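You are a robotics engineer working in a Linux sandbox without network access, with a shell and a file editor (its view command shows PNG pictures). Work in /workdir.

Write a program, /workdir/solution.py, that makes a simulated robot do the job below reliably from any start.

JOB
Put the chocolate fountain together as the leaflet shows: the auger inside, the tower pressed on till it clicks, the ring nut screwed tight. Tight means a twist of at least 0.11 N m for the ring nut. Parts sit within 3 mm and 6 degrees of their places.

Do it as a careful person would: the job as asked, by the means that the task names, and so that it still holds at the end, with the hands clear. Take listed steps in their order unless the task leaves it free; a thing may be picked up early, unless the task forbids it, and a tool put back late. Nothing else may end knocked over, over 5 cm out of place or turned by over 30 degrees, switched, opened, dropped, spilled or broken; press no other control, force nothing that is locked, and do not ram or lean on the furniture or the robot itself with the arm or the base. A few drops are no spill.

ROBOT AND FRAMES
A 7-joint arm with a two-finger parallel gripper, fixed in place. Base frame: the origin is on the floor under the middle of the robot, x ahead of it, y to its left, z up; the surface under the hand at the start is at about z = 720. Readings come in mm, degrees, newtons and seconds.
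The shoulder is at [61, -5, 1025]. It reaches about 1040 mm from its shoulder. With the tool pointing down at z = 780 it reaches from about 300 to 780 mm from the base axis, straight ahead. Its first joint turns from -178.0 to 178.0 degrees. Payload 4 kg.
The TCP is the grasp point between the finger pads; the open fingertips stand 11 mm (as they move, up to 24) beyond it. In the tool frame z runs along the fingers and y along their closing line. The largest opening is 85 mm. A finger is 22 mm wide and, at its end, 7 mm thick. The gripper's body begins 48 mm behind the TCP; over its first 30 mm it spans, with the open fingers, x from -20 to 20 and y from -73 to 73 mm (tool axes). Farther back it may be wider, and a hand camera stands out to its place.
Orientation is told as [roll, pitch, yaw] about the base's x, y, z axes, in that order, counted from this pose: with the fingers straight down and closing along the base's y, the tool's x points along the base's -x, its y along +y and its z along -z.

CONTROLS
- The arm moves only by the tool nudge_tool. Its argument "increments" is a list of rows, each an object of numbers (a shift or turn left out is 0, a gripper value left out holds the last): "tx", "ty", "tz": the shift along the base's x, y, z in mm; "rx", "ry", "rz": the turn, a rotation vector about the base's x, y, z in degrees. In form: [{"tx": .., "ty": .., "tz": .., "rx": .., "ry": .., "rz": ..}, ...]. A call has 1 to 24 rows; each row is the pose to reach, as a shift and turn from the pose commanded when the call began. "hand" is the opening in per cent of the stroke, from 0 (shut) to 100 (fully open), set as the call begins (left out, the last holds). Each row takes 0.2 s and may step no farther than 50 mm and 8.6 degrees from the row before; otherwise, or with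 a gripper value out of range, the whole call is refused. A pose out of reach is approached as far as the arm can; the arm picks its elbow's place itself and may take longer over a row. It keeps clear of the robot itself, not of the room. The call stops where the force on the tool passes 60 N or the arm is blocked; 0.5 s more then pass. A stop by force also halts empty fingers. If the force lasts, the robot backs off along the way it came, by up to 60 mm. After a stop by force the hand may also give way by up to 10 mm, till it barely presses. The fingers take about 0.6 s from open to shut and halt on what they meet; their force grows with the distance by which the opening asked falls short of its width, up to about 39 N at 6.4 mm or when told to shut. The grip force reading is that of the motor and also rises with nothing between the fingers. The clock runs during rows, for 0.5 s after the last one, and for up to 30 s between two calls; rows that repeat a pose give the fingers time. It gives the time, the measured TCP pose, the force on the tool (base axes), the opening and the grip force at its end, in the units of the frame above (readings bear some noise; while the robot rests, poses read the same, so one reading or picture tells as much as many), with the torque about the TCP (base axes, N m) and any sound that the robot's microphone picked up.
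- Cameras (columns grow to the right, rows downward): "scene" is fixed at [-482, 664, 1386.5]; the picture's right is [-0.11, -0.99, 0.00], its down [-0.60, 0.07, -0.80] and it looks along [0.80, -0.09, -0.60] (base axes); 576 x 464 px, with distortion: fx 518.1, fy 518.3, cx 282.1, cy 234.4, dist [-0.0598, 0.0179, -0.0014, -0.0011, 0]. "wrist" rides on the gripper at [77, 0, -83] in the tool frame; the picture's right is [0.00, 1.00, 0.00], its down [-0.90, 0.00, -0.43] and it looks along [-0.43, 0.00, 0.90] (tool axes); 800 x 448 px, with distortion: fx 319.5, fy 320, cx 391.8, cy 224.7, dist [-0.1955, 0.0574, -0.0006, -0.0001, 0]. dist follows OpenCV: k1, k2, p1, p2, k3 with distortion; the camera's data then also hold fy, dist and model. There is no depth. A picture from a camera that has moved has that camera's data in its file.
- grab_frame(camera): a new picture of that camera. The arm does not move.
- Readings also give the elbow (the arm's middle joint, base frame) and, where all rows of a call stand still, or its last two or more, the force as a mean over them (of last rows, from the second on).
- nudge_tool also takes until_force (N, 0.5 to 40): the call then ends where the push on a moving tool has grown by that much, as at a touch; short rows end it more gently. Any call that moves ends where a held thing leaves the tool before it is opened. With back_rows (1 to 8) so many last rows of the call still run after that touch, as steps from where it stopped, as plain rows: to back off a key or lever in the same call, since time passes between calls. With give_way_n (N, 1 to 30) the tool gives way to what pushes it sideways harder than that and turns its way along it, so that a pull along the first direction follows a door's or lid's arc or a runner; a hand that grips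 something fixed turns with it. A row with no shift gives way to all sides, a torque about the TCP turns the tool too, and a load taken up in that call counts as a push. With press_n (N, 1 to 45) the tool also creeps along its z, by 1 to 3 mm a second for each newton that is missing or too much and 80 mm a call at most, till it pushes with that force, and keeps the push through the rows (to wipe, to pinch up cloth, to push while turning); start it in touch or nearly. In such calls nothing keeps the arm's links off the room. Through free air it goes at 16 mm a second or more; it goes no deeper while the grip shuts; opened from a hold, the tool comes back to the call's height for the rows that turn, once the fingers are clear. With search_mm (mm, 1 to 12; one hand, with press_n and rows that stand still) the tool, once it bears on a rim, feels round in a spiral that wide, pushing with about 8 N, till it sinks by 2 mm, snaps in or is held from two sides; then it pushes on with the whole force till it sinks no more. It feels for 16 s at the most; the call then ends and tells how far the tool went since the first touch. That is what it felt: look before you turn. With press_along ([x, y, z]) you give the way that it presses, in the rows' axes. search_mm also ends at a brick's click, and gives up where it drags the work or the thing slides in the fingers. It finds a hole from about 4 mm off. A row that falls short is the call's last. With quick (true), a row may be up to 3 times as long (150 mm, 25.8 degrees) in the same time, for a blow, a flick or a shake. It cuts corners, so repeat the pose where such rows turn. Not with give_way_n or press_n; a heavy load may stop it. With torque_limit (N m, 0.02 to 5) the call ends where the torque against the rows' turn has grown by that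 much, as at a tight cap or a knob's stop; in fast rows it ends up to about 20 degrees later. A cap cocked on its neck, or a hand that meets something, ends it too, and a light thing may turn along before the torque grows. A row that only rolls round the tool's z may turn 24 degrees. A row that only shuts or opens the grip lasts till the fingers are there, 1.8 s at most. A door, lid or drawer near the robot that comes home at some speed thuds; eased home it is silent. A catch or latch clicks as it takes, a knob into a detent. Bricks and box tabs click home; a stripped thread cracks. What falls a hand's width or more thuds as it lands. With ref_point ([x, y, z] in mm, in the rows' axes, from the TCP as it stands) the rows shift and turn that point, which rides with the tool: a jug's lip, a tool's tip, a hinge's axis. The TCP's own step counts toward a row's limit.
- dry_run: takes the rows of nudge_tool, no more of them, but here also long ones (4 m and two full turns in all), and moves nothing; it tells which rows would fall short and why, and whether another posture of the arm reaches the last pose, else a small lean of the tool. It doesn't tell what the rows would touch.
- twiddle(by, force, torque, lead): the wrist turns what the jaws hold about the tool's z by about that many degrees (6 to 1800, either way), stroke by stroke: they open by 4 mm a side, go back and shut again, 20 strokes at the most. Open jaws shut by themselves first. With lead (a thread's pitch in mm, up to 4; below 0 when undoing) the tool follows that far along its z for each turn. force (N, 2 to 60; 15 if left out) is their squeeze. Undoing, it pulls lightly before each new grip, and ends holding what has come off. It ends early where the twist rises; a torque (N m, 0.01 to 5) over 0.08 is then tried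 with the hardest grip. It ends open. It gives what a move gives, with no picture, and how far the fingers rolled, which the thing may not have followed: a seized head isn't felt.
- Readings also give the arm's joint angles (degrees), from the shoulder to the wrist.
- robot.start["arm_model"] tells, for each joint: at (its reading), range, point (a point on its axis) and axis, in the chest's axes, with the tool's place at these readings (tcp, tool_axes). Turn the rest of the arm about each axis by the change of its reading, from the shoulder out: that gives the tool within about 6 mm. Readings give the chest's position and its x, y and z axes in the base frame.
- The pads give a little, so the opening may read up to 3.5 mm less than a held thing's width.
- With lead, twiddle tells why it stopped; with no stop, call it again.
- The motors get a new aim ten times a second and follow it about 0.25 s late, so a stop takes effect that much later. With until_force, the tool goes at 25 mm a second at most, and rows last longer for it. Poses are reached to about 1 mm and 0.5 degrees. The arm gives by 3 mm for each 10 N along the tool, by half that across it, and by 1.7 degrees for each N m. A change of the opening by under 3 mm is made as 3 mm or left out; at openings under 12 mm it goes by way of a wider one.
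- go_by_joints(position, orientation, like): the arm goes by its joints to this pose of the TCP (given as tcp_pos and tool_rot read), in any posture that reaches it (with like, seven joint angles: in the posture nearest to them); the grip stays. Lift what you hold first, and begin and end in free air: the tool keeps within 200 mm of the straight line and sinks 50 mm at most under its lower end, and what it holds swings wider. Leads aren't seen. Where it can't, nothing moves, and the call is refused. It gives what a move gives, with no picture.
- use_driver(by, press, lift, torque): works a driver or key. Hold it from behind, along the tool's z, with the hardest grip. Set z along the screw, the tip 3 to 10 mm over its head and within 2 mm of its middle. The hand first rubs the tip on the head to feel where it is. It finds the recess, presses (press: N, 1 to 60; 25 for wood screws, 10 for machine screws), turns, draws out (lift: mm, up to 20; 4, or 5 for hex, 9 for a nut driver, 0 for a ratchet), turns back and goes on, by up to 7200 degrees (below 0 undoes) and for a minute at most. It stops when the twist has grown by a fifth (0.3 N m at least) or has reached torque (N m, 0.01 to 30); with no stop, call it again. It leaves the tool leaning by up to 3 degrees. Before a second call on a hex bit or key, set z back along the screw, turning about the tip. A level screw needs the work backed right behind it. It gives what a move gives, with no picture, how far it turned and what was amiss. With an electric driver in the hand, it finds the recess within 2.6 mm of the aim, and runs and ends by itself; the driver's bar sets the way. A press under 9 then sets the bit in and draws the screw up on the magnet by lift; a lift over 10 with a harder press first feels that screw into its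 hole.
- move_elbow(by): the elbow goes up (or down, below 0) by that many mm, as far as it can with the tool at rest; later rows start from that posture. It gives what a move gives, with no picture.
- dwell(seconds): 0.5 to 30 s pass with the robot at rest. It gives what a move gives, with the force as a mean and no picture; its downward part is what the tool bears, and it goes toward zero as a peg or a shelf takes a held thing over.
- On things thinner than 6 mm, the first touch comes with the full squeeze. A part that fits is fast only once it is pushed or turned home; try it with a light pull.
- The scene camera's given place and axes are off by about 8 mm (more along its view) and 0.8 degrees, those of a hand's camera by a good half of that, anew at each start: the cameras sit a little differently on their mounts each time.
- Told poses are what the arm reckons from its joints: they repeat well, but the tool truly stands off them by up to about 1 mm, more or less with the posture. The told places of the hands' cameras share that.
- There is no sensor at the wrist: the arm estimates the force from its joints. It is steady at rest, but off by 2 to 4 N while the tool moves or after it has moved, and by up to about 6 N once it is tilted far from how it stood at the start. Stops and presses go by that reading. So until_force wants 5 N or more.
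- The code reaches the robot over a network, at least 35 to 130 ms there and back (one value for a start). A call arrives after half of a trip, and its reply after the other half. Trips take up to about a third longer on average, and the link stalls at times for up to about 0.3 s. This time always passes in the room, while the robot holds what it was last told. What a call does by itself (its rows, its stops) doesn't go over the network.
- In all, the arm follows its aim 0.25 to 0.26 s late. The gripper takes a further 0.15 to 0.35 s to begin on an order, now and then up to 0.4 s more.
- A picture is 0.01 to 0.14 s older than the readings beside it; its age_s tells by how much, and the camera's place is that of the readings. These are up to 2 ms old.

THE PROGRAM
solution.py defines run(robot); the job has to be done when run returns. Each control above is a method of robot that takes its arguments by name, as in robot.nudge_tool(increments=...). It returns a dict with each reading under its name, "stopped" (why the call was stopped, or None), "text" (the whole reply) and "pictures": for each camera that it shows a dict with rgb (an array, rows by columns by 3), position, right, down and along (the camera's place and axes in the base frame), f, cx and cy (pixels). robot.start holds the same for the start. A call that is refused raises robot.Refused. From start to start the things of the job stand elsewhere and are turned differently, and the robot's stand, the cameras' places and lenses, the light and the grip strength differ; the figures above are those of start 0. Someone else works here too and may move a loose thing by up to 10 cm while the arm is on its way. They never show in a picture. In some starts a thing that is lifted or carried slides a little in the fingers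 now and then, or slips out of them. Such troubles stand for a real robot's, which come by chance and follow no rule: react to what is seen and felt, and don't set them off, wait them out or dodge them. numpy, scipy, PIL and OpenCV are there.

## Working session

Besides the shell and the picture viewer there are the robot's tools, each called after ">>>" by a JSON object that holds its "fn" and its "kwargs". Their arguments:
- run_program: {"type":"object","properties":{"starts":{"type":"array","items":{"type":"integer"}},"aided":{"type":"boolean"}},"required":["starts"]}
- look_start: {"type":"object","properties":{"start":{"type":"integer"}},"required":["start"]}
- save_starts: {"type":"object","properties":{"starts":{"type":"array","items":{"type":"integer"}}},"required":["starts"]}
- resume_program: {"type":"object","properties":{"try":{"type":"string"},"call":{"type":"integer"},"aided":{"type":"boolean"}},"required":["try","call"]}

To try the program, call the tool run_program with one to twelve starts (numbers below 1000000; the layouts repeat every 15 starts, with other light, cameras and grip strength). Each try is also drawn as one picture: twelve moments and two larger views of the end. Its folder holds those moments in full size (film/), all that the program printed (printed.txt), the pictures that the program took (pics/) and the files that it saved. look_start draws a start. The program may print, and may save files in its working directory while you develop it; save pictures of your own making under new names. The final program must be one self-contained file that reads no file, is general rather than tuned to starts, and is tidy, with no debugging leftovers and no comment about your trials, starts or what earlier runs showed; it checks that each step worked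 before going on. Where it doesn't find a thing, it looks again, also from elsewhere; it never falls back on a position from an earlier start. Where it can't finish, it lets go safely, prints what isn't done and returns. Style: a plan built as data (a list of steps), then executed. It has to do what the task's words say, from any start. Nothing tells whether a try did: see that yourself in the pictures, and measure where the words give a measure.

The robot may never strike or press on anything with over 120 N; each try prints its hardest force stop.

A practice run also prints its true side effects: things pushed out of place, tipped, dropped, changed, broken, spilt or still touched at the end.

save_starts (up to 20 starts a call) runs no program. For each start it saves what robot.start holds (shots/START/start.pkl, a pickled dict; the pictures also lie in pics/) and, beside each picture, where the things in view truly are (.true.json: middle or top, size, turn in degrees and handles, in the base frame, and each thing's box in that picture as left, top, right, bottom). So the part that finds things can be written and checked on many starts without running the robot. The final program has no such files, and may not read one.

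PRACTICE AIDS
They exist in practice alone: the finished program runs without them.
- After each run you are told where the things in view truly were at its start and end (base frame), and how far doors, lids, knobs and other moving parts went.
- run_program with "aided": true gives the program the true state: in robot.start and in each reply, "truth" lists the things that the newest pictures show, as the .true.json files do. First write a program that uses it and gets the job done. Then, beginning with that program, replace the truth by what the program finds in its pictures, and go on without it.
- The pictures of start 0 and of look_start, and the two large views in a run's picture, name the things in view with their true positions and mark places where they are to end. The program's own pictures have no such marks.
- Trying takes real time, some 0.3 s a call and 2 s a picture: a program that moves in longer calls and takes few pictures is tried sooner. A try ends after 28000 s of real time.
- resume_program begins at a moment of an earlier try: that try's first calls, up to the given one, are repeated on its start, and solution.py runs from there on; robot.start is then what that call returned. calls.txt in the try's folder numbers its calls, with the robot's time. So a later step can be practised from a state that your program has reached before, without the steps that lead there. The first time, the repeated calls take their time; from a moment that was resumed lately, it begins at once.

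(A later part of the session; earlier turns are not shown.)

View /tmp/s0.png

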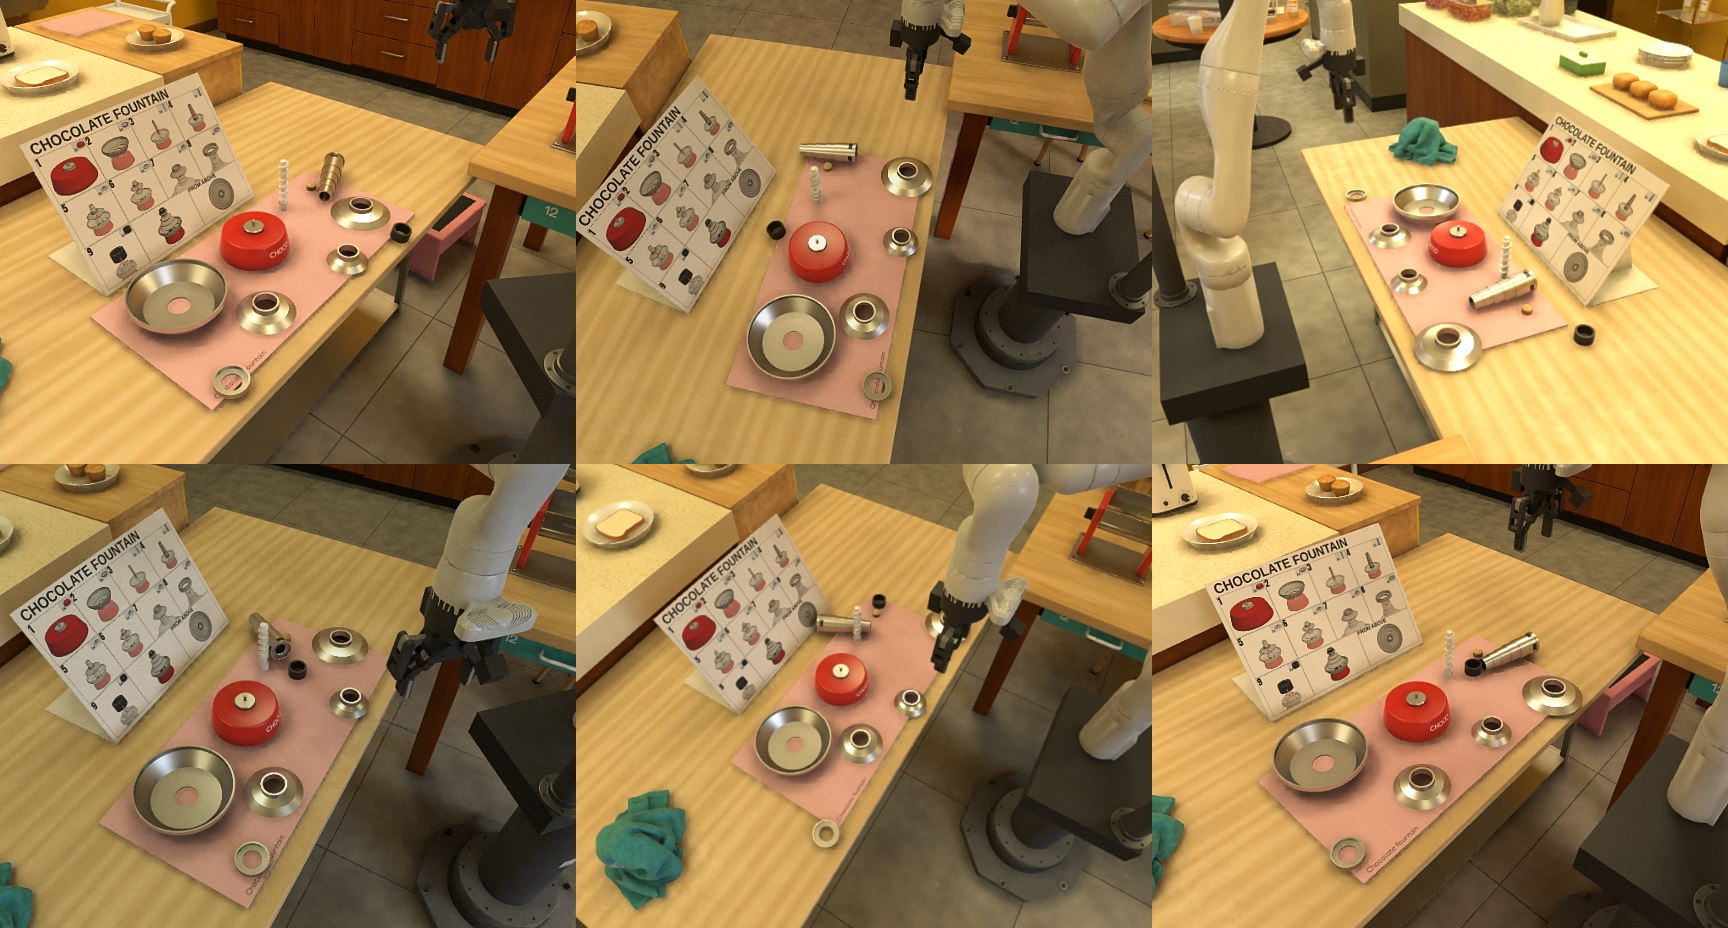

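View /tmp/s1.png

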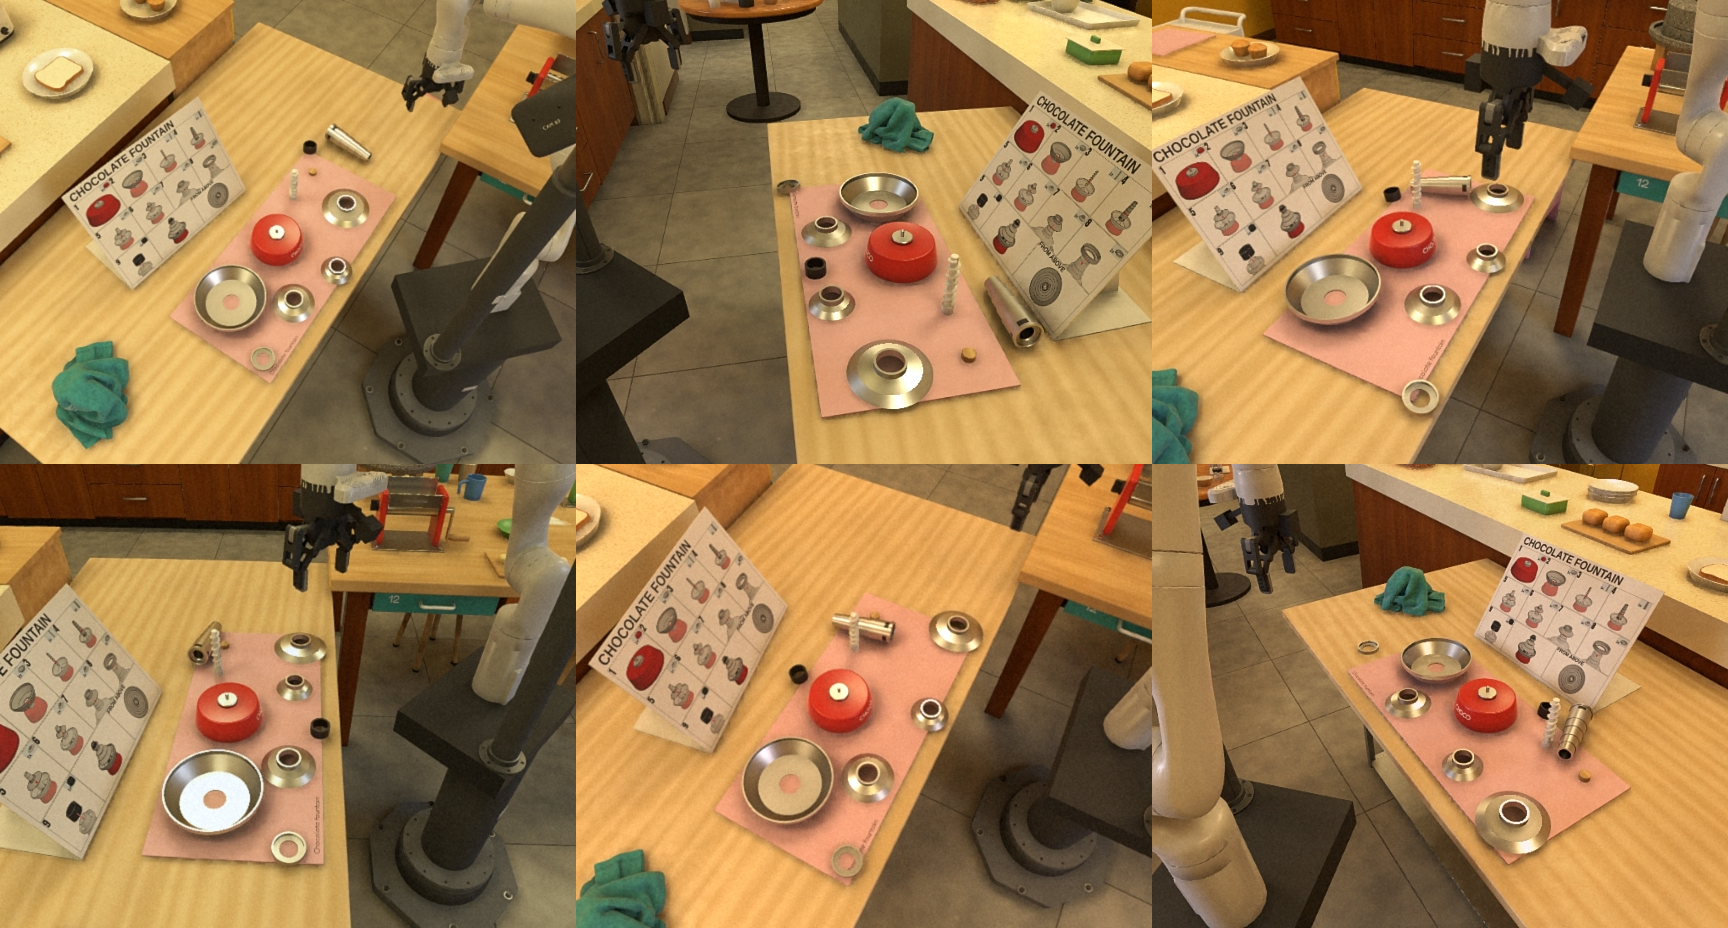

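View /tmp/s2.png

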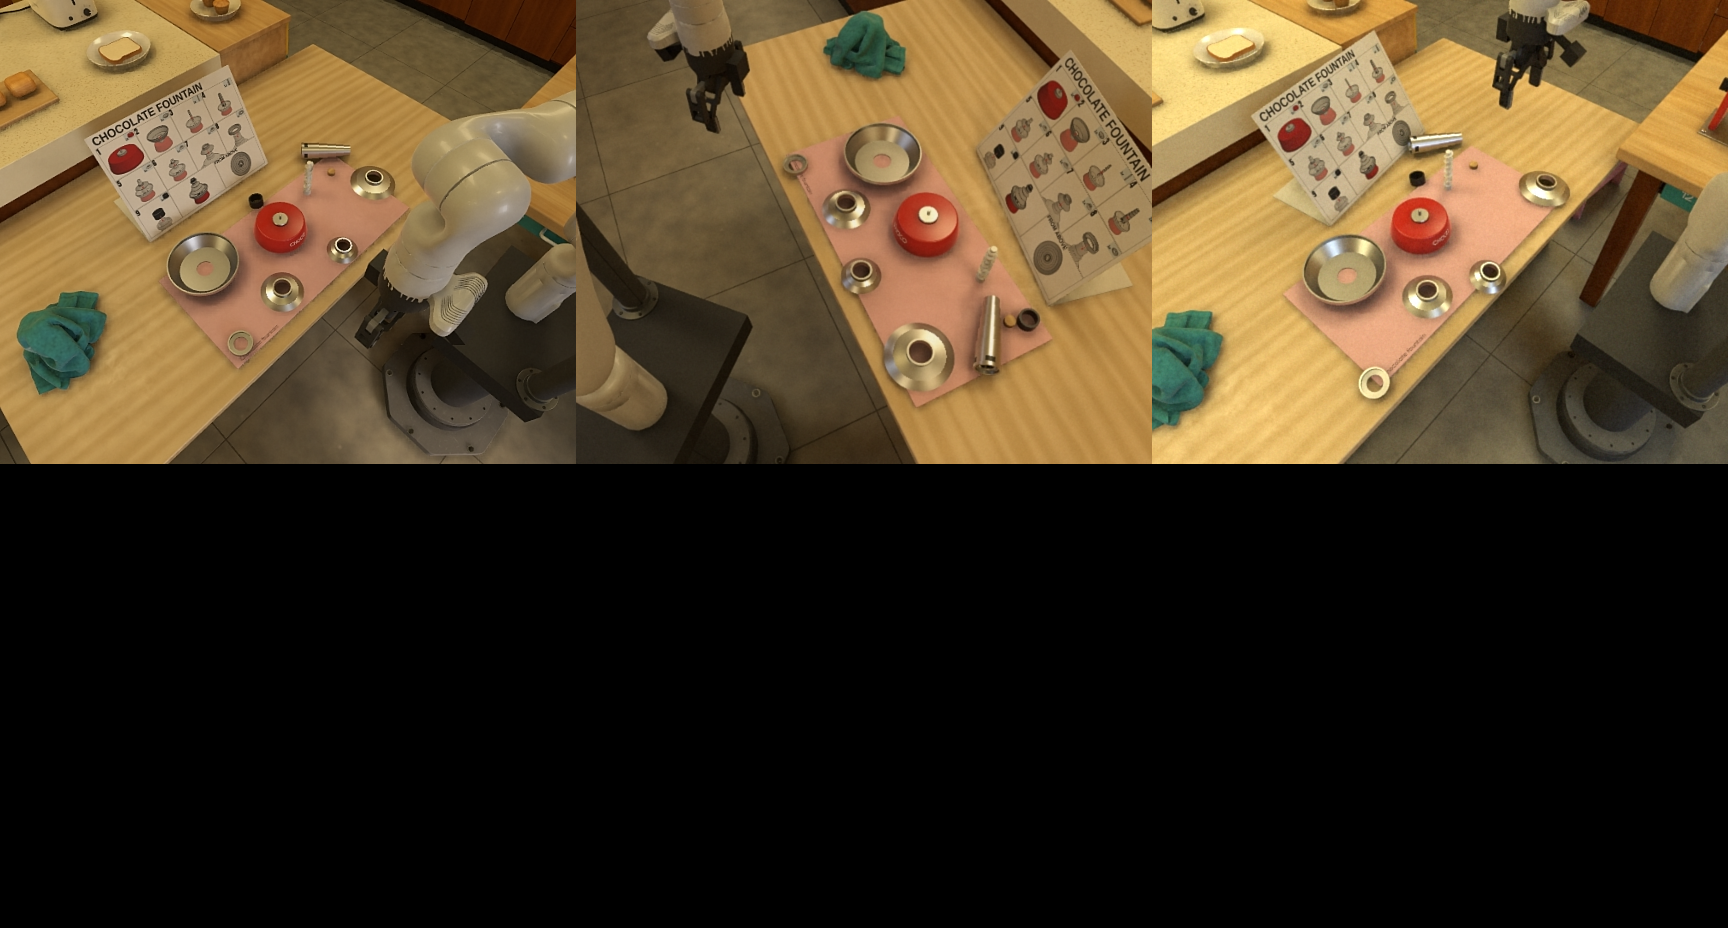

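```bash
cd /workdir; python3 -c "
import json,pickle,numpy as np
for i in range(15):
    s=pickle.load(open(f'shots/{i}/start.pkl','rb'))
    print('---',i,s['tcp_pos'],s['tool_rot'],s['joint angles'],s['chest position'],s['arm_model']['point'][:2], s['pictures']['scene']['position'], s['pictures']['wrist']['f'], s['pictures']['wrist']['dist'])
    T={}
    for c in ['scene','wrist']:
        for t in json.load(open(f'shots/{i}/pics/000_{c}.true.json'))['things']: T[t['name']]=t
    for n in sorted(T):
        t=T[n]; print('  ',n,t['centre'],t['size'],t['yaw'],t['tilt'],t['foot_top_z'],'r=%d'%np.hypot(*t['centre'][:2]), [k for k in t if k not in ('name','centre','size','yaw','tilt','foot_top_z','box')] or '')
"
```

```text
--- 0 [395.9, 234.3, 1079.1] [0.0, 0.0, 0.0] [15.4, 15.4, -25.9, 84.1, 6.7, 82.0, 138.6] [0.0, 0.1, 1024.8] [[60.0, 0.0, -128.4], [61.4, -5.2, 0.0]] [-482.   664.  1386.5] 319.5 [-1.955e-01  5.740e-02 -6.000e-04 -1.000e-04  0.000e+00]
   auger [460.0, 559.0, 787.0] [21.0, 21.0, 122.0] -45.0 0 [726.0, 848.0] r=723 
   crown [2.0, 691.0, 731.0] [57.0, 57.0, 10.0] 21.0 0 [726.0, 736.0] r=691 
   fountain bowl [177.0, 778.0, 745.0] [176.0, 176.0, 38.0] -45.0 0 [726.0, 764.0] r=797 
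   fountain tower [544.0, 439.0, 748.0] [51.0, 51.0, 146.0] 160.0 94 [717.0, 779.0] r=699 
   large tier [421.0, 392.0, 739.0] [132.0, 132.0, 27.0] -45.0 0 [726.0, 753.0] r=575 
   medium tier [145.0, 626.0, 739.0] [106.0, 106.0, 27.0] -45.0 0 [726.0, 753.0] r=642 
   ring nut [331.0, 328.0, 734.0] [40.0, 40.0, 22.0] -134.0 11 [720.0, 749.0] r=465 
   small tier [265.0, 455.0, 739.0] [82.0, 82.0, 27.0] 13.0 0 [726.0, 753.0] r=526 
--- 1 [481.3, -71.4, 1010.8] [0.0, 0.0, 0.0] [39.5, 37.1, 84.2, 93.0, -37.2, 84.1, -132.2] [0.0, 0.1, 1024.8] [[60.0, 0.0, -128.4], [63.4, -4.1, 0.0]] [ 421.4  714.  1650.5] 319.5 [-1.955e-01  5.740e-02 -6.000e-04 -1.000e-04  0.000e+00]
   auger [670.0, 70.0, 787.0] [21.0, 21.0, 122.0] -90.0 0 [726.0, 848.0] r=673 
   chocolate fountain kit board [580.0, 220.0, 730.0] [640.0, 300.0, 20.0] -90.0 0 [720.0, 740.0] r=620 
   crown [440.0, 479.0, 731.0] [57.0, 57.0, 10.0] 151.0 0 [726.0, 736.0] r=650 
   fountain base [625.0, 220.0, 763.0] [144.0, 144.0, 74.0] -90.0 0 [726.0, 800.0] r=662 
   fountain bowl [625.0, 425.0, 745.0] [176.0, 176.0, 38.0] -90.0 0 [726.0, 764.0] r=755 
   fountain tower [677.0, -75.0, 748.0] [51.0, 51.0, 146.0] 3.0 94 [717.0, 779.0] r=681 
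   large tier [468.0, -52.0, 739.0] [132.0, 132.0, 27.0] -83.0 0 [725.0, 754.0] r=470 
   medium tier [495.0, 340.0, 739.0] [106.0, 106.0, 27.0] -90.0 0 [726.0, 753.0] r=600 
   ring nut [738.0, 179.0, 735.0] [40.0, 40.0, 22.0] -97.0 13 [719.0, 751.0] r=759 
   small tier [451.0, 143.0, 739.0] [82.0, 82.0, 27.0] -25.0 0 [726.0, 753.0] r=473 
--- 2 [377.6, 341.9, 1027.1] [0.1, 0.0, 0.0] [41.8, 23.0, -7.6, 81.3, 3.0, 75.9, 130.4] [0.3, -0.1, 1025.0] [[60.0, 0.0, -128.4], [63.6, -4.0, 0.0]] [  82.7 -926.7 1507.7] 319.5 [-1.955e-01  5.740e-02 -6.000e-04 -1.000e-04  0.000e+00]
   auger [620.0, -30.0, 787.0] [21.0, 21.0, 122.0] -91.0 0 [726.0, 848.0] r=620 
   chocolate fountain kit board [530.0, 120.0, 730.0] [640.0, 300.0, 20.0] -90.0 0 [720.0, 740.0] r=543 
   crown [426.0, 480.0, 725.0] [57.0, 57.0, 10.0] 155.0 0 [720.0, 730.0] r=641 
   fountain base [575.0, 120.0, 763.0] [144.0, 144.0, 74.0] -90.0 0 [726.0, 800.0] r=587 
   fountain bowl [575.0, 325.0, 745.0] [176.0, 176.0, 38.0] -90.0 0 [726.0, 764.0] r=660 
   fountain tower [590.0, -77.0, 748.0] [51.0, 51.0, 146.0] 95.0 94 [715.0, 781.0] r=595 
   large tier [429.0, -167.0, 739.0] [132.0, 132.0, 27.0] 44.0 2 [723.0, 755.0] r=460 
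   medium tier [445.0, 240.0, 739.0] [106.0, 106.0, 27.0] -90.0 0 [726.0, 753.0] r=505 
   ring nut [688.0, -244.0, 731.0] [40.0, 40.0, 22.0] -43.0 0 [720.0, 742.0] r=729 
   small tier [426.0, 47.0, 739.0] [82.0, 82.0, 27.0] -173.0 0 [726.0, 753.0] r=428 
--- 3 [38.1, 455.8, 1020.8] [0.0, 0.0, 0.0] [92.3, 21.5, -0.5, 84.4, 0.2, 74.2, 87.2] [0.2, 0.0, 1024.8] [[60.0, 0.0, -128.4], [65.4, 0.2, 0.0]] [-349.7  794.5 1501.7] 319.5 [-1.955e-01  5.740e-02 -6.000e-04 -1.000e-04  0.000e+00]
   auger [424.0, 594.0, 787.0] [21.0, 21.0, 122.0] -45.0 0 [726.0, 848.0] r=729 
   chocolate fountain kit board [255.0, 636.0, 730.0] [640.0, 300.0, 20.0] -45.0 0 [720.0, 740.0] r=685 
   crown [-5.0, 730.0, 731.0] [57.0, 57.0, 10.0] -94.0 0 [726.0, 736.0] r=730 
   fountain base [287.0, 668.0, 763.0] [144.0, 144.0, 74.0] -45.0 0 [726.0, 800.0] r=727 
   fountain bowl [142.0, 813.0, 745.0] [176.0, 176.0, 38.0] -45.0 0 [726.0, 764.0] r=825 
   fountain tower [507.0, 563.0, 748.0] [51.0, 51.0, 146.0] -55.0 94 [713.0, 783.0] r=757 
   large tier [445.0, 405.0, 739.0] [132.0, 132.0, 27.0] -161.0 0 [726.0, 753.0] r=601 
   medium tier [110.0, 661.0, 739.0] [106.0, 106.0, 27.0] -45.0 0 [726.0, 753.0] r=670 
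   ring nut [385.0, 529.0, 737.0] [40.0, 40.0, 22.0] 75.0 0 [726.0, 748.0] r=654 
   small tier [269.0, 452.0, 739.0] [82.0, 82.0, 27.0] 110.0 0 [726.0, 753.0] r=525 
--- 4 [420.3, 186.6, 1053.5] [0.0, 0.0, 0.0] [0.8, 17.0, -35.5, 88.4, 10.0, 77.8, 142.8] [-0.1, -0.1, 1024.7] [[60.0, 0.0, -128.4], [60.1, -5.4, 0.0]] [ 311.5  671.8 1626.2] 319.5 [-1.955e-01  5.740e-02 -6.000e-04 -1.000e-04  0.000e+00]
   auger [720.0, 20.0, 787.0] [21.0, 21.0, 122.0] -89.0 0 [726.0, 848.0] r=720 
   chocolate fountain kit board [630.0, 170.0, 730.0] [640.0, 300.0, 20.0] -90.0 0 [720.0, 740.0] r=652 
   crown [496.0, 509.0, 729.0] [57.0, 57.0, 10.0] 110.0 7 [719.0, 738.0] r=710 
   fountain base [675.0, 170.0, 763.0] [144.0, 144.0, 74.0] -90.0 0 [726.0, 800.0] r=696 
   fountain bowl [675.0, 375.0, 745.0] [176.0, 176.0, 38.0] -90.0 0 [726.0, 764.0] r=772 
   fountain tower [768.0, 10.0, 747.0] [51.0, 51.0, 146.0] 112.0 88 [709.0, 786.0] r=768 
   large tier [526.0, -158.0, 738.0] [132.0, 132.0, 27.0] -73.0 4 [718.0, 757.0] r=549 
   medium tier [545.0, 290.0, 739.0] [106.0, 106.0, 27.0] -90.0 0 [726.0, 753.0] r=617 
   ring nut [735.0, -126.0, 737.0] [40.0, 40.0, 22.0] 90.0 0 [726.0, 748.0] r=745 
   small tier [497.0, 129.0, 739.0] [82.0, 82.0, 27.0] -67.0 0 [726.0, 753.0] r=513 
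--- 5 [521.7, -109.3, 1044.4] [0.0, 0.0, 0.1] [13.7, 26.5, 43.8, 78.6, -18.2, 82.0, -150.4] [-0.1, 0.1, 1024.9] [[60.0, 0.0, -128.4], [61.3, -5.2, 0.0]] [  22.1  696.9 1461.7] 319.5 [-1.955e-01  5.740e-02 -6.000e-04 -1.000e-04  0.000e+00]
   auger [620.0, 20.0, 787.0] [21.0, 21.0, 122.0] -90.0 0 [726.0, 848.0] r=620 
   chocolate fountain kit board [530.0, 170.0, 730.0] [640.0, 300.0, 20.0] -90.0 0 [720.0, 740.0] r=556 
   crown [436.0, 473.0, 731.0] [57.0, 57.0, 10.0] -171.0 0 [726.0, 736.0] r=643 
   fountain base [575.0, 170.0, 763.0] [144.0, 144.0, 74.0] -90.0 0 [726.0, 800.0] r=599 
   fountain bowl [621.0, 379.0, 745.0] [176.0, 176.0, 38.0] -13.0 0 [726.0, 764.0] r=727 
   fountain tower [556.0, -118.0, 748.0] [51.0, 51.0, 146.0] 9.0 94 [713.0, 783.0] r=568 
   large tier [408.0, -83.0, 739.0] [132.0, 132.0, 27.0] -85.0 0 [726.0, 753.0] r=416 
   medium tier [445.0, 290.0, 739.0] [106.0, 106.0, 27.0] -90.0 0 [726.0, 753.0] r=531 
   ring nut [590.0, -30.0, 737.0] [40.0, 40.0, 22.0] 169.0 0 [726.0, 748.0] r=590 
   small tier [436.0, 97.0, 739.0] [82.0, 82.0, 27.0] -21.0 0 [726.0, 753.0] r=446 
--- 6 [478.2, 78.9, 1005.2] [0.0, -0.1, -0.2] [-24.4, 26.4, -52.2, 91.1, 21.6, 73.0, 148.6] [-0.0, 0.1, 1024.8] [[60.0, 0.0, -128.4], [57.8, -4.9, 0.0]] [-393.   635.9 1962.9] 319.5 [-1.955e-01  5.740e-02 -6.000e-04 -1.000e-04  0.000e+00]
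   auger [460.0, 417.0, 787.0] [21.0, 21.0, 122.0] -45.0 0 [726.0, 848.0] r=620 
   crown [17.0, 585.0, 731.0] [57.0, 57.0, 10.0] 138.0 0 [726.0, 736.0] r=585 
   fountain bowl [177.0, 636.0, 745.0] [176.0, 176.0, 38.0] -45.0 0 [726.0, 764.0] r=660 
   fountain tower [607.0, 214.0, 742.0] [51.0, 51.0, 146.0] -142.0 94 [711.0, 773.0] r=643 
   large tier [397.0, 282.0, 739.0] [132.0, 132.0, 27.0] -175.0 0 [726.0, 753.0] r=486 
   medium tier [145.0, 484.0, 739.0] [106.0, 106.0, 27.0] -45.0 0 [726.0, 753.0] r=505 
   ring nut [623.0, 331.0, 735.0] [40.0, 40.0, 22.0] 146.0 11 [719.0, 750.0] r=705 
   small tier [212.0, 356.0, 739.0] [82.0, 82.0, 27.0] -114.0 0 [726.0, 753.0] r=414 
--- 7 [-12.1, 375.7, 1062.4] [0.0, 0.0, 0.1] [93.3, 10.7, -9.0, 91.7, 1.7, 77.8, 77.6] [-0.2, 0.0, 1025.0] [[60.0, 0.0, -128.4], [65.4, 0.3, 0.0]] [ 798.7 -154.7 1345.1] 319.5 [-1.955e-01  5.740e-02 -6.000e-04 -1.000e-04  0.000e+00]
   auger [566.0, 453.0, 787.0] [21.0, 21.0, 122.0] -45.0 0 [726.0, 848.0] r=724 
   crown [59.0, 618.0, 729.0] [57.0, 57.0, 10.0] 78.0 8 [720.0, 738.0] r=620 
   fountain bowl [283.0, 672.0, 745.0] [176.0, 176.0, 38.0] -45.0 0 [726.0, 764.0] r=729 
   fountain tower [656.0, 504.0, 742.0] [51.0, 51.0, 146.0] 47.0 94 [703.0, 780.0] r=827 
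   large tier [554.0, 284.0, 739.0] [132.0, 132.0, 27.0] -133.0 0 [726.0, 753.0] r=622 
   medium tier [251.0, 520.0, 739.0] [106.0, 106.0, 27.0] -45.0 0 [726.0, 753.0] r=577 
   ring nut [313.0, 405.0, 737.0] [40.0, 40.0, 22.0] -53.0 0 [726.0, 748.0] r=511 
   small tier [391.0, 353.0, 739.0] [82.0, 82.0, 27.0] -35.0 0 [726.0, 753.0] r=526 
--- 8 [331.9, 318.5, 1083.4] [0.0, 0.0, 0.0] [49.4, 14.7, 0.1, 82.4, 0.0, 82.9, 130.6] [0.1, -0.2, 1024.8] [[60.0, 0.0, -128.4], [64.1, -3.5, 0.0]] [ 163.1  875.8 1397.6] 319.5 [-1.955e-01  5.740e-02 -6.000e-04 -1.000e-04  0.000e+00]
   auger [620.0, 20.0, 787.0] [21.0, 21.0, 122.0] -90.0 0 [726.0, 848.0] r=620 
   chocolate fountain kit board [530.0, 170.0, 730.0] [640.0, 300.0, 20.0] -90.0 0 [720.0, 740.0] r=556 
   crown [372.0, 481.0, 729.0] [57.0, 57.0, 10.0] -162.0 9 [718.0, 740.0] r=608 
   fountain base [575.0, 170.0, 763.0] [144.0, 144.0, 74.0] -90.0 0 [726.0, 800.0] r=599 
   fountain bowl [616.0, 360.0, 745.0] [176.0, 176.0, 38.0] -174.0 0 [726.0, 764.0] r=713 
   fountain tower [596.0, -62.0, 747.0] [51.0, 51.0, 146.0] -56.0 94 [711.0, 784.0] r=599 
   large tier [463.0, -101.0, 739.0] [132.0, 132.0, 27.0] -177.0 0 [726.0, 753.0] r=473 
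   medium tier [445.0, 290.0, 739.0] [106.0, 106.0, 27.0] -90.0 0 [726.0, 753.0] r=531 
   ring nut [691.0, 12.0, 735.0] [40.0, 40.0, 22.0] 159.0 12 [719.0, 751.0] r=691 
   small tier [402.0, 127.0, 739.0] [82.0, 82.0, 27.0] 48.0 0 [726.0, 753.0] r=421 
--- 9 [259.5, 379.8, 1078.0] [0.1, 0.0, -0.1] [59.5, 16.3, -3.5, 81.3, 0.9, 82.4, 116.9] [0.2, -0.2, 1024.9] [[60.0, 0.0, -128.4], [64.6, -2.7, 0.0]] [-195.9  890.3 1442.9] 319.5 [-1.955e-01  5.740e-02 -6.000e-04 -1.000e-04  0.000e+00]
   auger [530.0, 417.0, 787.0] [21.0, 21.0, 122.0] -45.0 0 [726.0, 848.0] r=674 
   chocolate fountain kit board [361.0, 460.0, 730.0] [640.0, 300.0, 20.0] -45.0 0 [720.0, 740.0] r=584 
   crown [86.0, 605.0, 731.0] [57.0, 57.0, 10.0] 155.0 0 [726.0, 736.0] r=611 
   fountain base [393.0, 491.0, 763.0] [144.0, 144.0, 74.0] -45.0 0 [726.0, 800.0] r=628 
   fountain bowl [248.0, 636.0, 745.0] [176.0, 176.0, 38.0] -45.0 0 [726.0, 764.0] r=682 
   fountain tower [630.0, 376.0, 748.0] [51.0, 51.0, 146.0] -54.0 94 [717.0, 779.0] r=733 
   large tier [475.0, 204.0, 739.0] [132.0, 132.0, 27.0] 12.0 0 [726.0, 753.0] r=516 
   medium tier [216.0, 484.0, 739.0] [106.0, 106.0, 27.0] -45.0 0 [726.0, 753.0] r=530 
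   ring nut [239.0, 375.0, 737.0] [40.0, 40.0, 22.0] -68.0 0 [726.0, 748.0] r=444 
   small tier [371.0, 322.0, 739.0] [82.0, 82.0, 27.0] -45.0 0 [726.0, 753.0] r=491 
--- 10 [419.8, -120.8, 1071.1] [0.0, 0.0, 0.0] [13.8, 10.7, 40.0, 92.1, -6.9, 79.8, -153.0] [-0.1, -0.2, 1024.7] [[60.0, 0.0, -128.4], [61.3, -5.2, 0.0]] [ 341.7  656.6 1626.1] 319.5 [-1.955e-01  5.740e-02 -6.000e-04 -1.000e-04  0.000e+00]
   auger [670.0, 70.0, 787.0] [21.0, 21.0, 122.0] -90.0 0 [726.0, 848.0] r=673 
   crown [453.0, 503.0, 731.0] [57.0, 57.0, 10.0] -62.0 0 [726.0, 736.0] r=676 
   fountain bowl [625.0, 425.0, 745.0] [176.0, 176.0, 38.0] -90.0 0 [726.0, 764.0] r=755 
   fountain tower [676.0, 16.0, 748.0] [51.0, 51.0, 146.0] 8.0 94 [717.0, 779.0] r=676 
   large tier [479.0, -91.0, 738.0] [132.0, 132.0, 27.0] -137.0 4 [718.0, 758.0] r=487 
   medium tier [495.0, 340.0, 739.0] [106.0, 106.0, 27.0] -90.0 0 [726.0, 753.0] r=600 
   ring nut [744.0, 197.0, 734.0] [40.0, 40.0, 22.0] -96.0 11 [720.0, 749.0] r=769 
   small tier [444.0, 150.0, 739.0] [82.0, 82.0, 27.0] 121.0 0 [726.0, 753.0] r=468 
--- 11 [-41.4, 458.1, 1038.2] [0.0, 0.0, 0.0] [94.2, 23.3, -12.4, 79.1, 5.0, 78.1, 73.3] [0.0, -0.1, 1024.8] [[60.0, 0.0, -128.4], [65.4, 0.4, 0.0]] [ 409.6 -242.4 1364.6] 319.5 [-1.955e-01  5.740e-02 -6.000e-04 -1.000e-04  0.000e+00]
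   auger [495.0, 452.0, 787.0] [21.0, 21.0, 122.0] -45.0 0 [726.0, 848.0] r=670 
   crown [11.0, 728.0, 725.0] [57.0, 57.0, 10.0] 15.0 0 [720.0, 730.0] r=728 
   fountain bowl [212.0, 672.0, 745.0] [176.0, 176.0, 38.0] -45.0 0 [726.0, 764.0] r=704 
   fountain tower [546.0, 481.0, 748.0] [51.0, 51.0, 146.0] 75.0 88 [720.0, 775.0] r=727 
   large tier [444.0, 249.0, 739.0] [132.0, 132.0, 27.0] 63.0 0 [726.0, 753.0] r=509 
   medium tier [180.0, 520.0, 739.0] [106.0, 106.0, 27.0] -45.0 0 [726.0, 753.0] r=550 
   ring nut [492.0, 555.0, 735.0] [40.0, 40.0, 22.0] 172.0 12 [718.0, 752.0] r=741 
   small tier [336.0, 357.0, 739.0] [82.0, 82.0, 27.0] -45.0 0 [726.0, 753.0] r=490 
--- 12 [245.2, 415.7, 1042.6] [0.0, 0.0, 0.0] [65.8, 20.6, 0.0, 81.7, 0.0, 77.8, 114.1] [-0.3, -0.1, 1024.7] [[60.0, 0.0, -128.4], [64.9, -2.2, 0.0]] [ 198.2  690.2 1608.1] 319.5 [-1.955e-01  5.740e-02 -6.000e-04 -1.000e-04  0.000e+00]
   auger [670.0, 120.0, 787.0] [21.0, 21.0, 122.0] -90.0 0 [726.0, 848.0] r=680 
   crown [467.0, 548.0, 731.0] [57.0, 57.0, 10.0] -25.0 0 [726.0, 736.0] r=719 
   fountain bowl [675.0, 485.0, 745.0] [176.0, 176.0, 38.0] -4.0 0 [726.0, 764.0] r=831 
   fountain tower [733.0, -28.0, 747.0] [51.0, 51.0, 146.0] 49.0 89 [720.0, 775.0] r=733 
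   large tier [561.0, -46.0, 739.0] [132.0, 132.0, 27.0] -151.0 0 [726.0, 753.0] r=562 
   medium tier [495.0, 390.0, 739.0] [106.0, 106.0, 27.0] -90.0 0 [726.0, 753.0] r=630 
   ring nut [742.0, 250.0, 735.0] [40.0, 40.0, 22.0] 119.0 11 [719.0, 751.0] r=782 
   small tier [471.0, 195.0, 739.0] [82.0, 82.0, 27.0] -67.0 0 [726.0, 753.0] r=509 
--- 13 [60.0, 455.6, 1023.1] [-0.1, 0.0, 0.0] [88.2, 21.4, -2.4, 84.1, 0.9, 74.6, 89.3] [-0.0, 0.0, 1024.8] [[60.0, 0.0, -128.4], [65.4, -0.2, 0.0]] [ 488.4  -64.3 1653.7] 319.5 [-1.955e-01  5.740e-02 -6.000e-04 -1.000e-04  0.000e+00]
   auger [566.0, 452.0, 787.0] [21.0, 21.0, 122.0] -45.0 0 [726.0, 848.0] r=724 
   crown [99.0, 591.0, 731.0] [57.0, 57.0, 10.0] 114.0 0 [726.0, 736.0] r=599 
   fountain bowl [283.0, 672.0, 745.0] [176.0, 176.0, 38.0] -45.0 0 [726.0, 764.0] r=729 
   fountain tower [606.0, 334.0, 748.0] [51.0, 51.0, 146.0] 98.0 94 [717.0, 779.0] r=691 
   large tier [494.0, 255.0, 739.0] [132.0, 132.0, 27.0] -134.0 0 [726.0, 753.0] r=555 
   medium tier [251.0, 520.0, 739.0] [106.0, 106.0, 27.0] -45.0 0 [726.0, 753.0] r=577 
   ring nut [673.0, 391.0, 737.0] [40.0, 40.0, 22.0] 168.0 0 [726.0, 748.0] r=778 
   small tier [337.0, 376.0, 739.0] [82.0, 82.0, 27.0] -38.0 0 [726.0, 753.0] r=504 
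--- 14 [453.8, 74.5, 1084.8] [0.0, 0.0, 0.0] [-35.9, 26.8, -72.9, 83.9, 25.5, 87.8, 143.9] [-0.1, -0.0, 1024.9] [[60.0, 0.0, -128.4], [56.8, -4.4, 0.0]] [ 104.8  697.7 1557.7] 319.5 [-1.955e-01  5.740e-02 -6.000e-04 -1.000e-04  0.000e+00]
   auger [620.0, 70.0, 787.0] [21.0, 21.0, 122.0] -90.0 0 [726.0, 848.0] r=623 
   chocolate fountain kit board [530.0, 220.0, 730.0] [640.0, 300.0, 20.0] -90.0 0 [720.0, 740.0] r=573 
   crown [392.0, 543.0, 730.0] [57.0, 57.0, 10.0] 112.0 10 [719.0, 740.0] r=669 
   fountain base [575.0, 220.0, 763.0] [144.0, 144.0, 74.0] -90.0 0 [726.0, 800.0] r=615 
   fountain bowl [610.0, 418.0, 745.0] [176.0, 176.0, 38.0] 8.0 0 [726.0, 764.0] r=739 
   fountain tower [753.0, -33.0, 742.0] [51.0, 51.0, 146.0] 103.0 94 [709.0, 775.0] r=753 
   large tier [435.0, -93.0, 738.0] [132.0, 132.0, 27.0] 119.0 5 [718.0, 759.0] r=444 
   medium tier [445.0, 340.0, 739.0] [106.0, 106.0, 27.0] -90.0 0 [726.0, 753.0] r=560 
   ring nut [696.0, 102.0, 734.0] [40.0, 40.0, 22.0] -111.0 10 [719.0, 750.0] r=703 
   small tier [378.0, 217.0, 739.0] [82.0, 82.0, 27.0] -14.0 9 [718.0, 761.0] r=435 
```

>>> {"fn": "look_start", "kwargs": {"start": 1}}

```text
time: 0.0
tcp_pos: [481.3, -71.4, 1010.8]
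tool_rot: [0.0, 0.0, 0.0]
ft_force: [0.0, 0.0, 0.0]
torque: [0.0, 0.0, 0.0]
finger_gap: 85.1
grip_force: 0.0
joint angles: [39.5, 37.1, 84.2, 93.0, -37.2, 84.1, -132.2]
elbow: [267.0, 155.9, 1356.1]
chest position: [0.0, 0.1, 1024.8]
chest axes: [[1.0, 0.0, 0.0], [0.0, 1.0, 0.0], [0.0, 0.0, 1.0]]
pictures: runs/002_start1/pics/000_scene.png, runs/002_start1/pics/000_wrist.png
```

View /workdir/runs/002_start1/pics/000_scene.png

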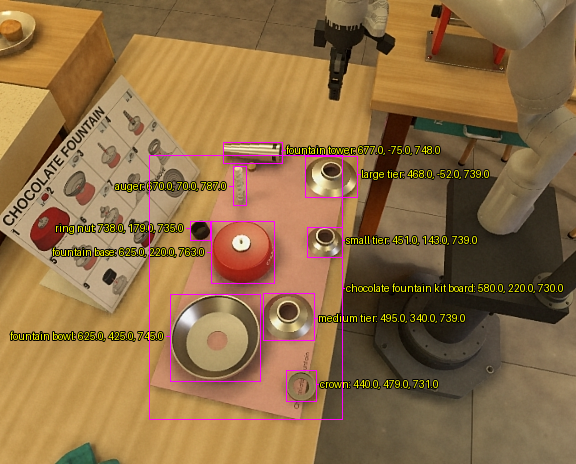

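View /workdir/runs/002_start1/pics/000_wrist.png

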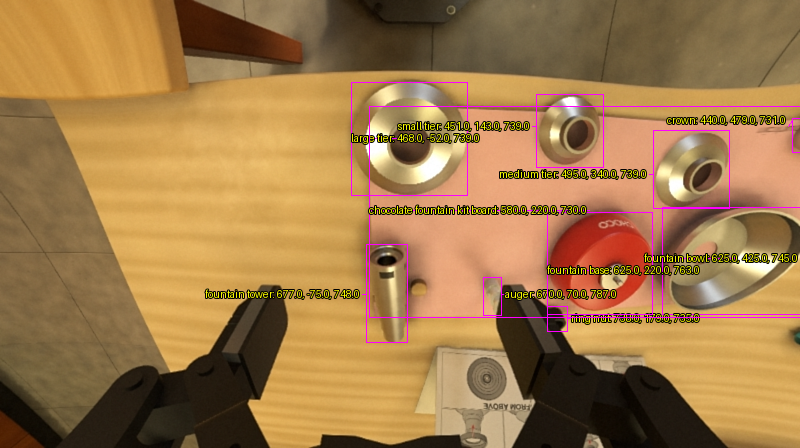

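```bash
mkdir -p /workdir/dev; cd /workdir; cat > dev/lib0.py <<'EOF'
import numpy as np, cv2, json, pickle
from scipy.spatial.transform import Rotation as Rot
R0 = np.diag([-1.0, 1.0, -1.0])
def rot_of(rpy): return Rot.from_euler('xyz', rpy, degrees=True).as_matrix() @ R0
def rpy_of(R): return Rot.from_matrix(R @ R0.T).as_euler('xyz', degrees=True)
def turn(v): return Rot.from_rotvec(np.radians(np.asarray(v,float))).as_matrix()
class Arm:
    def __init__(s, robot):
        s.r = robot; s.last = robot.start; s.truth = {}
        s.note(robot.start)
    def note(s, rep):
        if 'tcp_pos' in rep: s.last = rep
        tr = rep.get('truth')
        if tr:
            for t in (tr['things'] if isinstance(tr, dict) else tr): s.truth[t['name']] = t
        return rep
    @property
    def p(s): return np.array(s.last['tcp_pos'], float)
    @property
    def R(s): return rot_of(s.last['tool_rot'])
    def move(s, p=None, R=None, step=40, astep=8, **kw):
        p = s.p if p is None else np.asarray(p, float); R = s.R if R is None else R
        while True:
            d = p - s.p; w = np.degrees(Rot.from_matrix(R @ s.R.T).as_rotvec())
            n = int(max(1, np.ceil(np.linalg.norm(d) / step), np.ceil(np.linalg.norm(w) / astep)))
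            rows = [dict(zip(('tx','ty','tz','rx','ry','rz'), map(float, np.r_[d, w] * (i + 1) / n))) for i in range(min(n, 24))]
            rep = s.note(s.r.nudge_tool(increments=rows, **kw))
            if n <= 24 or rep['stopped']: return rep
    def show(s, tag=''):
        l = s.last
        print(tag, 't', l['time'], l['tcp_pos'], l['tool_rot'], 'F', l['ft_force'], 'T', l['torque'], 'gap', l['finger_gap'], l['grip_force'], 'J', l['joint angles'], 'stopped', l['stopped'])
    def pic(s, cam='wrist'):
        return s.note(s.r.grab_frame(camera=cam))['pictures'][cam]
EOF
cat dev/lib0.py > solution.py; cat >> solution.py <<'EOF'
def run(robot):
    a = Arm(robot)
    print(robot.start.keys()); print(robot.start['truth'])
    rep = a.move(a.p + [0, 0, 5]); print(rep.keys()); print(rep['text']); print(rep.get('pictures',{}).keys())
    rep = robot.grab_frame(camera='wrist'); print(rep.keys()); print(rep['text'])
    T = dict(a.truth)
    for n in ['fountain tower', 'auger', 'ring nut', 'fountain base', 'fountain bowl', 'crown', 'medium tier', 'small tier', 'large tier']:
        c = np.array(T[n]['centre']); top = T[n]['foot_top_z'][1]
        a.move([c[0], c[1], 920], rot_of([0, 0, 0]))
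        a.move([c[0], c[1], top + 35]); a.show(n); a.pic()
        a.move([c[0], c[1], 920])
EOF
```

```text
(no output)
```

>>> {"fn": "run_program", "kwargs": {"starts": [5], "aided": true}}

```text
start 5: the program ran to its end; ended at 39 s after 38 calls; force stops 0; side effects: none; picture: runs/003_start5/film.png
truly, at the start (base frame, mm): crown middle [436.0, 473.0, 731.0], turned -171.0 degrees; fountain bowl middle [621.0, 379.0, 745.0], turned -13.0 degrees; auger middle [620.0, 20.0, 787.0], turned -90.0 degrees; large tier middle [408.0, -83.0, 739.0], turned -85.0 degrees; medium tier middle [445.0, 290.0, 739.0], turned -90.0 degrees; small tier middle [436.0, 97.0, 739.0], turned -21.0 degrees; fountain tower middle [556.0, -118.0, 748.0], turned 9.0 degrees; ring nut middle [590.0, -30.0, 737.0], turned 169.0 degrees; fountain base middle [575.0, 170.0, 763.0], turned -90.0 degrees; chocolate fountain kit board middle [530.0, 170.0, 730.0], turned -90.0 degrees
truly, at the end (base frame, mm): crown middle [436.0, 473.0, 731.0], turned -171.0 degrees; fountain bowl middle [621.0, 379.0, 745.0], turned -13.0 degrees; auger middle [620.0, 20.0, 787.0], turned -90.0 degrees; large tier middle [408.0, -83.0, 739.0], turned -85.0 degrees; medium tier middle [458.0, 381.0, 739.0], turned -93.0 degrees; small tier middle [436.0, 97.0, 739.0], turned -21.0 degrees; fountain tower middle [556.0, -118.0, 748.0], turned 9.0 degrees; ring nut middle [590.0, -30.0, 737.0], turned 169.0 degrees; chocolate fountain kit board middle [530.0, 170.0, 730.0], turned -90.0 degrees; fountain base middle [575.0, 170.0, 763.0], turned -90.0 degrees
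 [144.0, 144.0, 74.0], 'yaw': -90.0, 'tilt': 0, 'foot_top_z': [726.0, 800.0]}, {'name': 'chocolate fountain kit board', 'centre': [530.0, 170.0, 730.0], 'size': [640.0, 300.0, 20.0], 'yaw': -90.0, 'tilt': 0, 'foot_top_z': [720.0, 740.0]}]
dict_keys(['stopped', 'text', 'time', 'tcp_pos', 'tool_rot', 'ft_force', 'torque', 'finger_gap', 'grip_force', 'joint angles', 'elbow', "joints allow a turn about the tool's z of", 'chest position', 'chest axes', 'truth', 'pictures'])
time: 1.3
tcp_pos: [521.8, -109.2, 1049.5]
tool_rot: [0.0, 0.0, 0.1]
ft_force: [1.5, -0.2, -1.7]
torque: [0.08, 0.23, -0.08]
finger_gap: 85.3
grip_force: 0.0
joint angles: [13.7, 26.3, 43.9, 77.9, -18.1, 82.9, -150.5]
elbow: [247.0, 38.1, 1400.1]
joints allow a turn about the tool's z of: [60.0, -360.0]
chest position: [-0.1, 0.1, 1024.9]
chest axes: [[1.0, 0.0, 0.0], [0.0, 1.0, 0.0], [0.0, 0.0, 1.0]]
dict_keys([])
dict_keys(['stopped', 'text', 'taken', 'truth', 'pictures'])
taken
fountain tower t 4.2 [556.2, -118.3, 818.7] [0.0, 0.0, 0.0] F [1.2, -1.0, 1.8] T [0.06, 0.38, 0.06] gap 85.3 0.1 J [7.9, 45.1, 36.0, 92.1, -31.3, 53.3, -140.8] stopped None
auger t 8.0 [620.0, 19.3, 883.2] [0.0, 0.0, 0.0] F [0.9, -0.6, -0.3] T [0.01, 0.24, 0.01] gap 85.3 0.1 J [22.1, 45.8, 38.7, 76.5, -29.1, 67.6, -160.9] stopped None
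ring nut t 11.4 [590.4, -30.2, 782.6] [0.0, 0.1, -0.3] F [0.9, -1.0, 1.5] T [0.13, 0.24, 0.02] gap 85.3 0.1 J [16.7, 50.7, 35.1, 88.5, -34.2, 52.1, -150.3] stopped None
fountain base t 16.0 [574.5, 169.2, 834.9] [-0.1, 0.1, 0.0] F [0.1, 0.2, 1.6] T [-0.09, 0.04, 0.24] gap 85.3 0.1 J [42.9, 49.7, 45.7, 84.1, -37.9, 62.5, -169.5] stopped None
fountain bowl t 20.3 [603.5, 308.1, 908.8] [0.3, 0.0, 0.4] F [0.2, -2.5, 0.4] T [0.38, 0.02, 0.07] gap 85.3 0.0 J [55.4, 74.3, 100.3, 57.0, -82.2, 106.9, -175.5] stopped None
crown t 23.3 [562.9, 346.9, 881.9] [0.2, -0.2, 1.5] F [1.1, -1.7, -0.2] T [0.33, 0.11, 0.01] gap 85.3 0.1 J [62.3, 80.7, 108.4, 63.9, -89.8, 110.4, -175.3] stopped None
medium tier t 27.4 [444.8, 289.6, 787.7] [-0.2, -0.1, 0.2] F [1.3, 0.8, 0.7] T [-0.1, 0.19, 0.04] gap 85.3 0.0 J [78.9, 80.5, 94.6, 100.1, -79.7, 92.7, -158.0] stopped None
small tier t 32.5 [436.1, 96.4, 787.8] [0.1, -0.1, 0.2] F [0.8, 0.6, 0.1] T [-0.12, 0.24, 0.09] gap 85.3 0.1 J [62.2, 74.1, 92.4, 118.8, -75.1, 84.5, -123.6] stopped None
large tier t 37.4 [408.7, -83.0, 788.4] [-0.1, 0.2, -0.2] F [1.5, 0.5, 2.1] T [-0.02, 0.41, 0.13] gap 85.3 0.1 J [35.7, 66.0, 86.4, 124.0, -71.3, 74.0, -95.3] stopped None
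```

```bash
cd /workdir; ls runs/003_start5 runs/003_start5/pics; cat runs/003_start5/calls.txt | head -20; cat > dev/mont.py <<'EOF'
import sys
from PIL import Image, ImageDraw
def mont(files, out, cols=2, scale=1.0, crop=None):
    ims=[]
    for f in files:
        im=Image.open(f).convert('RGB')
        if crop: im=im.crop(crop)
        im=im.resize((int(im.width*scale),int(im.height*scale)),Image.LANCZOS)
        ImageDraw.Draw(im).text((3,3),f.split('/')[-1],fill=(0,255,255)); ims.append(im)
    w=max(i.width for i in ims); h=max(i.height for i in ims)
    W=Image.new('RGB',(w*cols,h*((len(ims)+cols-1)//cols)))
    for j,im in enumerate(ims): W.paste(im,((j%cols)*w,(j//cols)*h))
    W.save(out)
if __name__=='__main__':
    import argparse
    p=argparse.ArgumentParser(); p.add_argument('files',nargs='+'); p.add_argument('-o',default='/tmp/m.png'); p.add_argument('-c',type=int,default=2); p.add_argument('-s',type=float,default=1); p.add_argument('--crop')
    a=p.parse_args(); mont(a.files,a.o,a.c,a.s,tuple(map(int,a.crop.split(','))) if a.crop else None)
EOF
python3 dev/mont.py runs/003_start5/pics/*wrist.png -c 2
```

```text
runs/003_start5:
calls.txt
film
film.png
pics
printed.txt
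solution.py

runs/003_start5/pics:
000_scene.json
000_scene.png
000_wrist.json
000_wrist.png
002_wrist.json
002_wrist.png
005_wrist.json
005_wrist.png
010_wrist.json
010_wrist.png
015_wrist.json
015_wrist.png
019_wrist.json
019_wrist.png
024_wrist.json
024_wrist.png
029_wrist.json
029_wrist.png
033_wrist.json
033_wrist.png
038_wrist.json
038_wrist.png
043_wrist.json
043_wrist.png
1 1.3 s nudge_tool
2 1.4 s grab_frame
3 3.0 s nudge_tool
4 4.2 s nudge_tool
5 4.4 s grab_frame
6 5.8 s nudge_tool
7 7.2 s nudge_tool
8 8.0 s nudge_tool
9 8.1 s grab_frame
10 9.0 s nudge_tool
11 10.0 s nudge_tool
12 11.4 s nudge_tool
13 11.6 s grab_frame
14 13.1 s nudge_tool
15 14.8 s nudge_tool
16 16.0 s nudge_tool
17 16.1 s grab_frame
18 17.4 s nudge_tool
19 19.3 s nudge_tool
20 20.3 s nudge_tool
```

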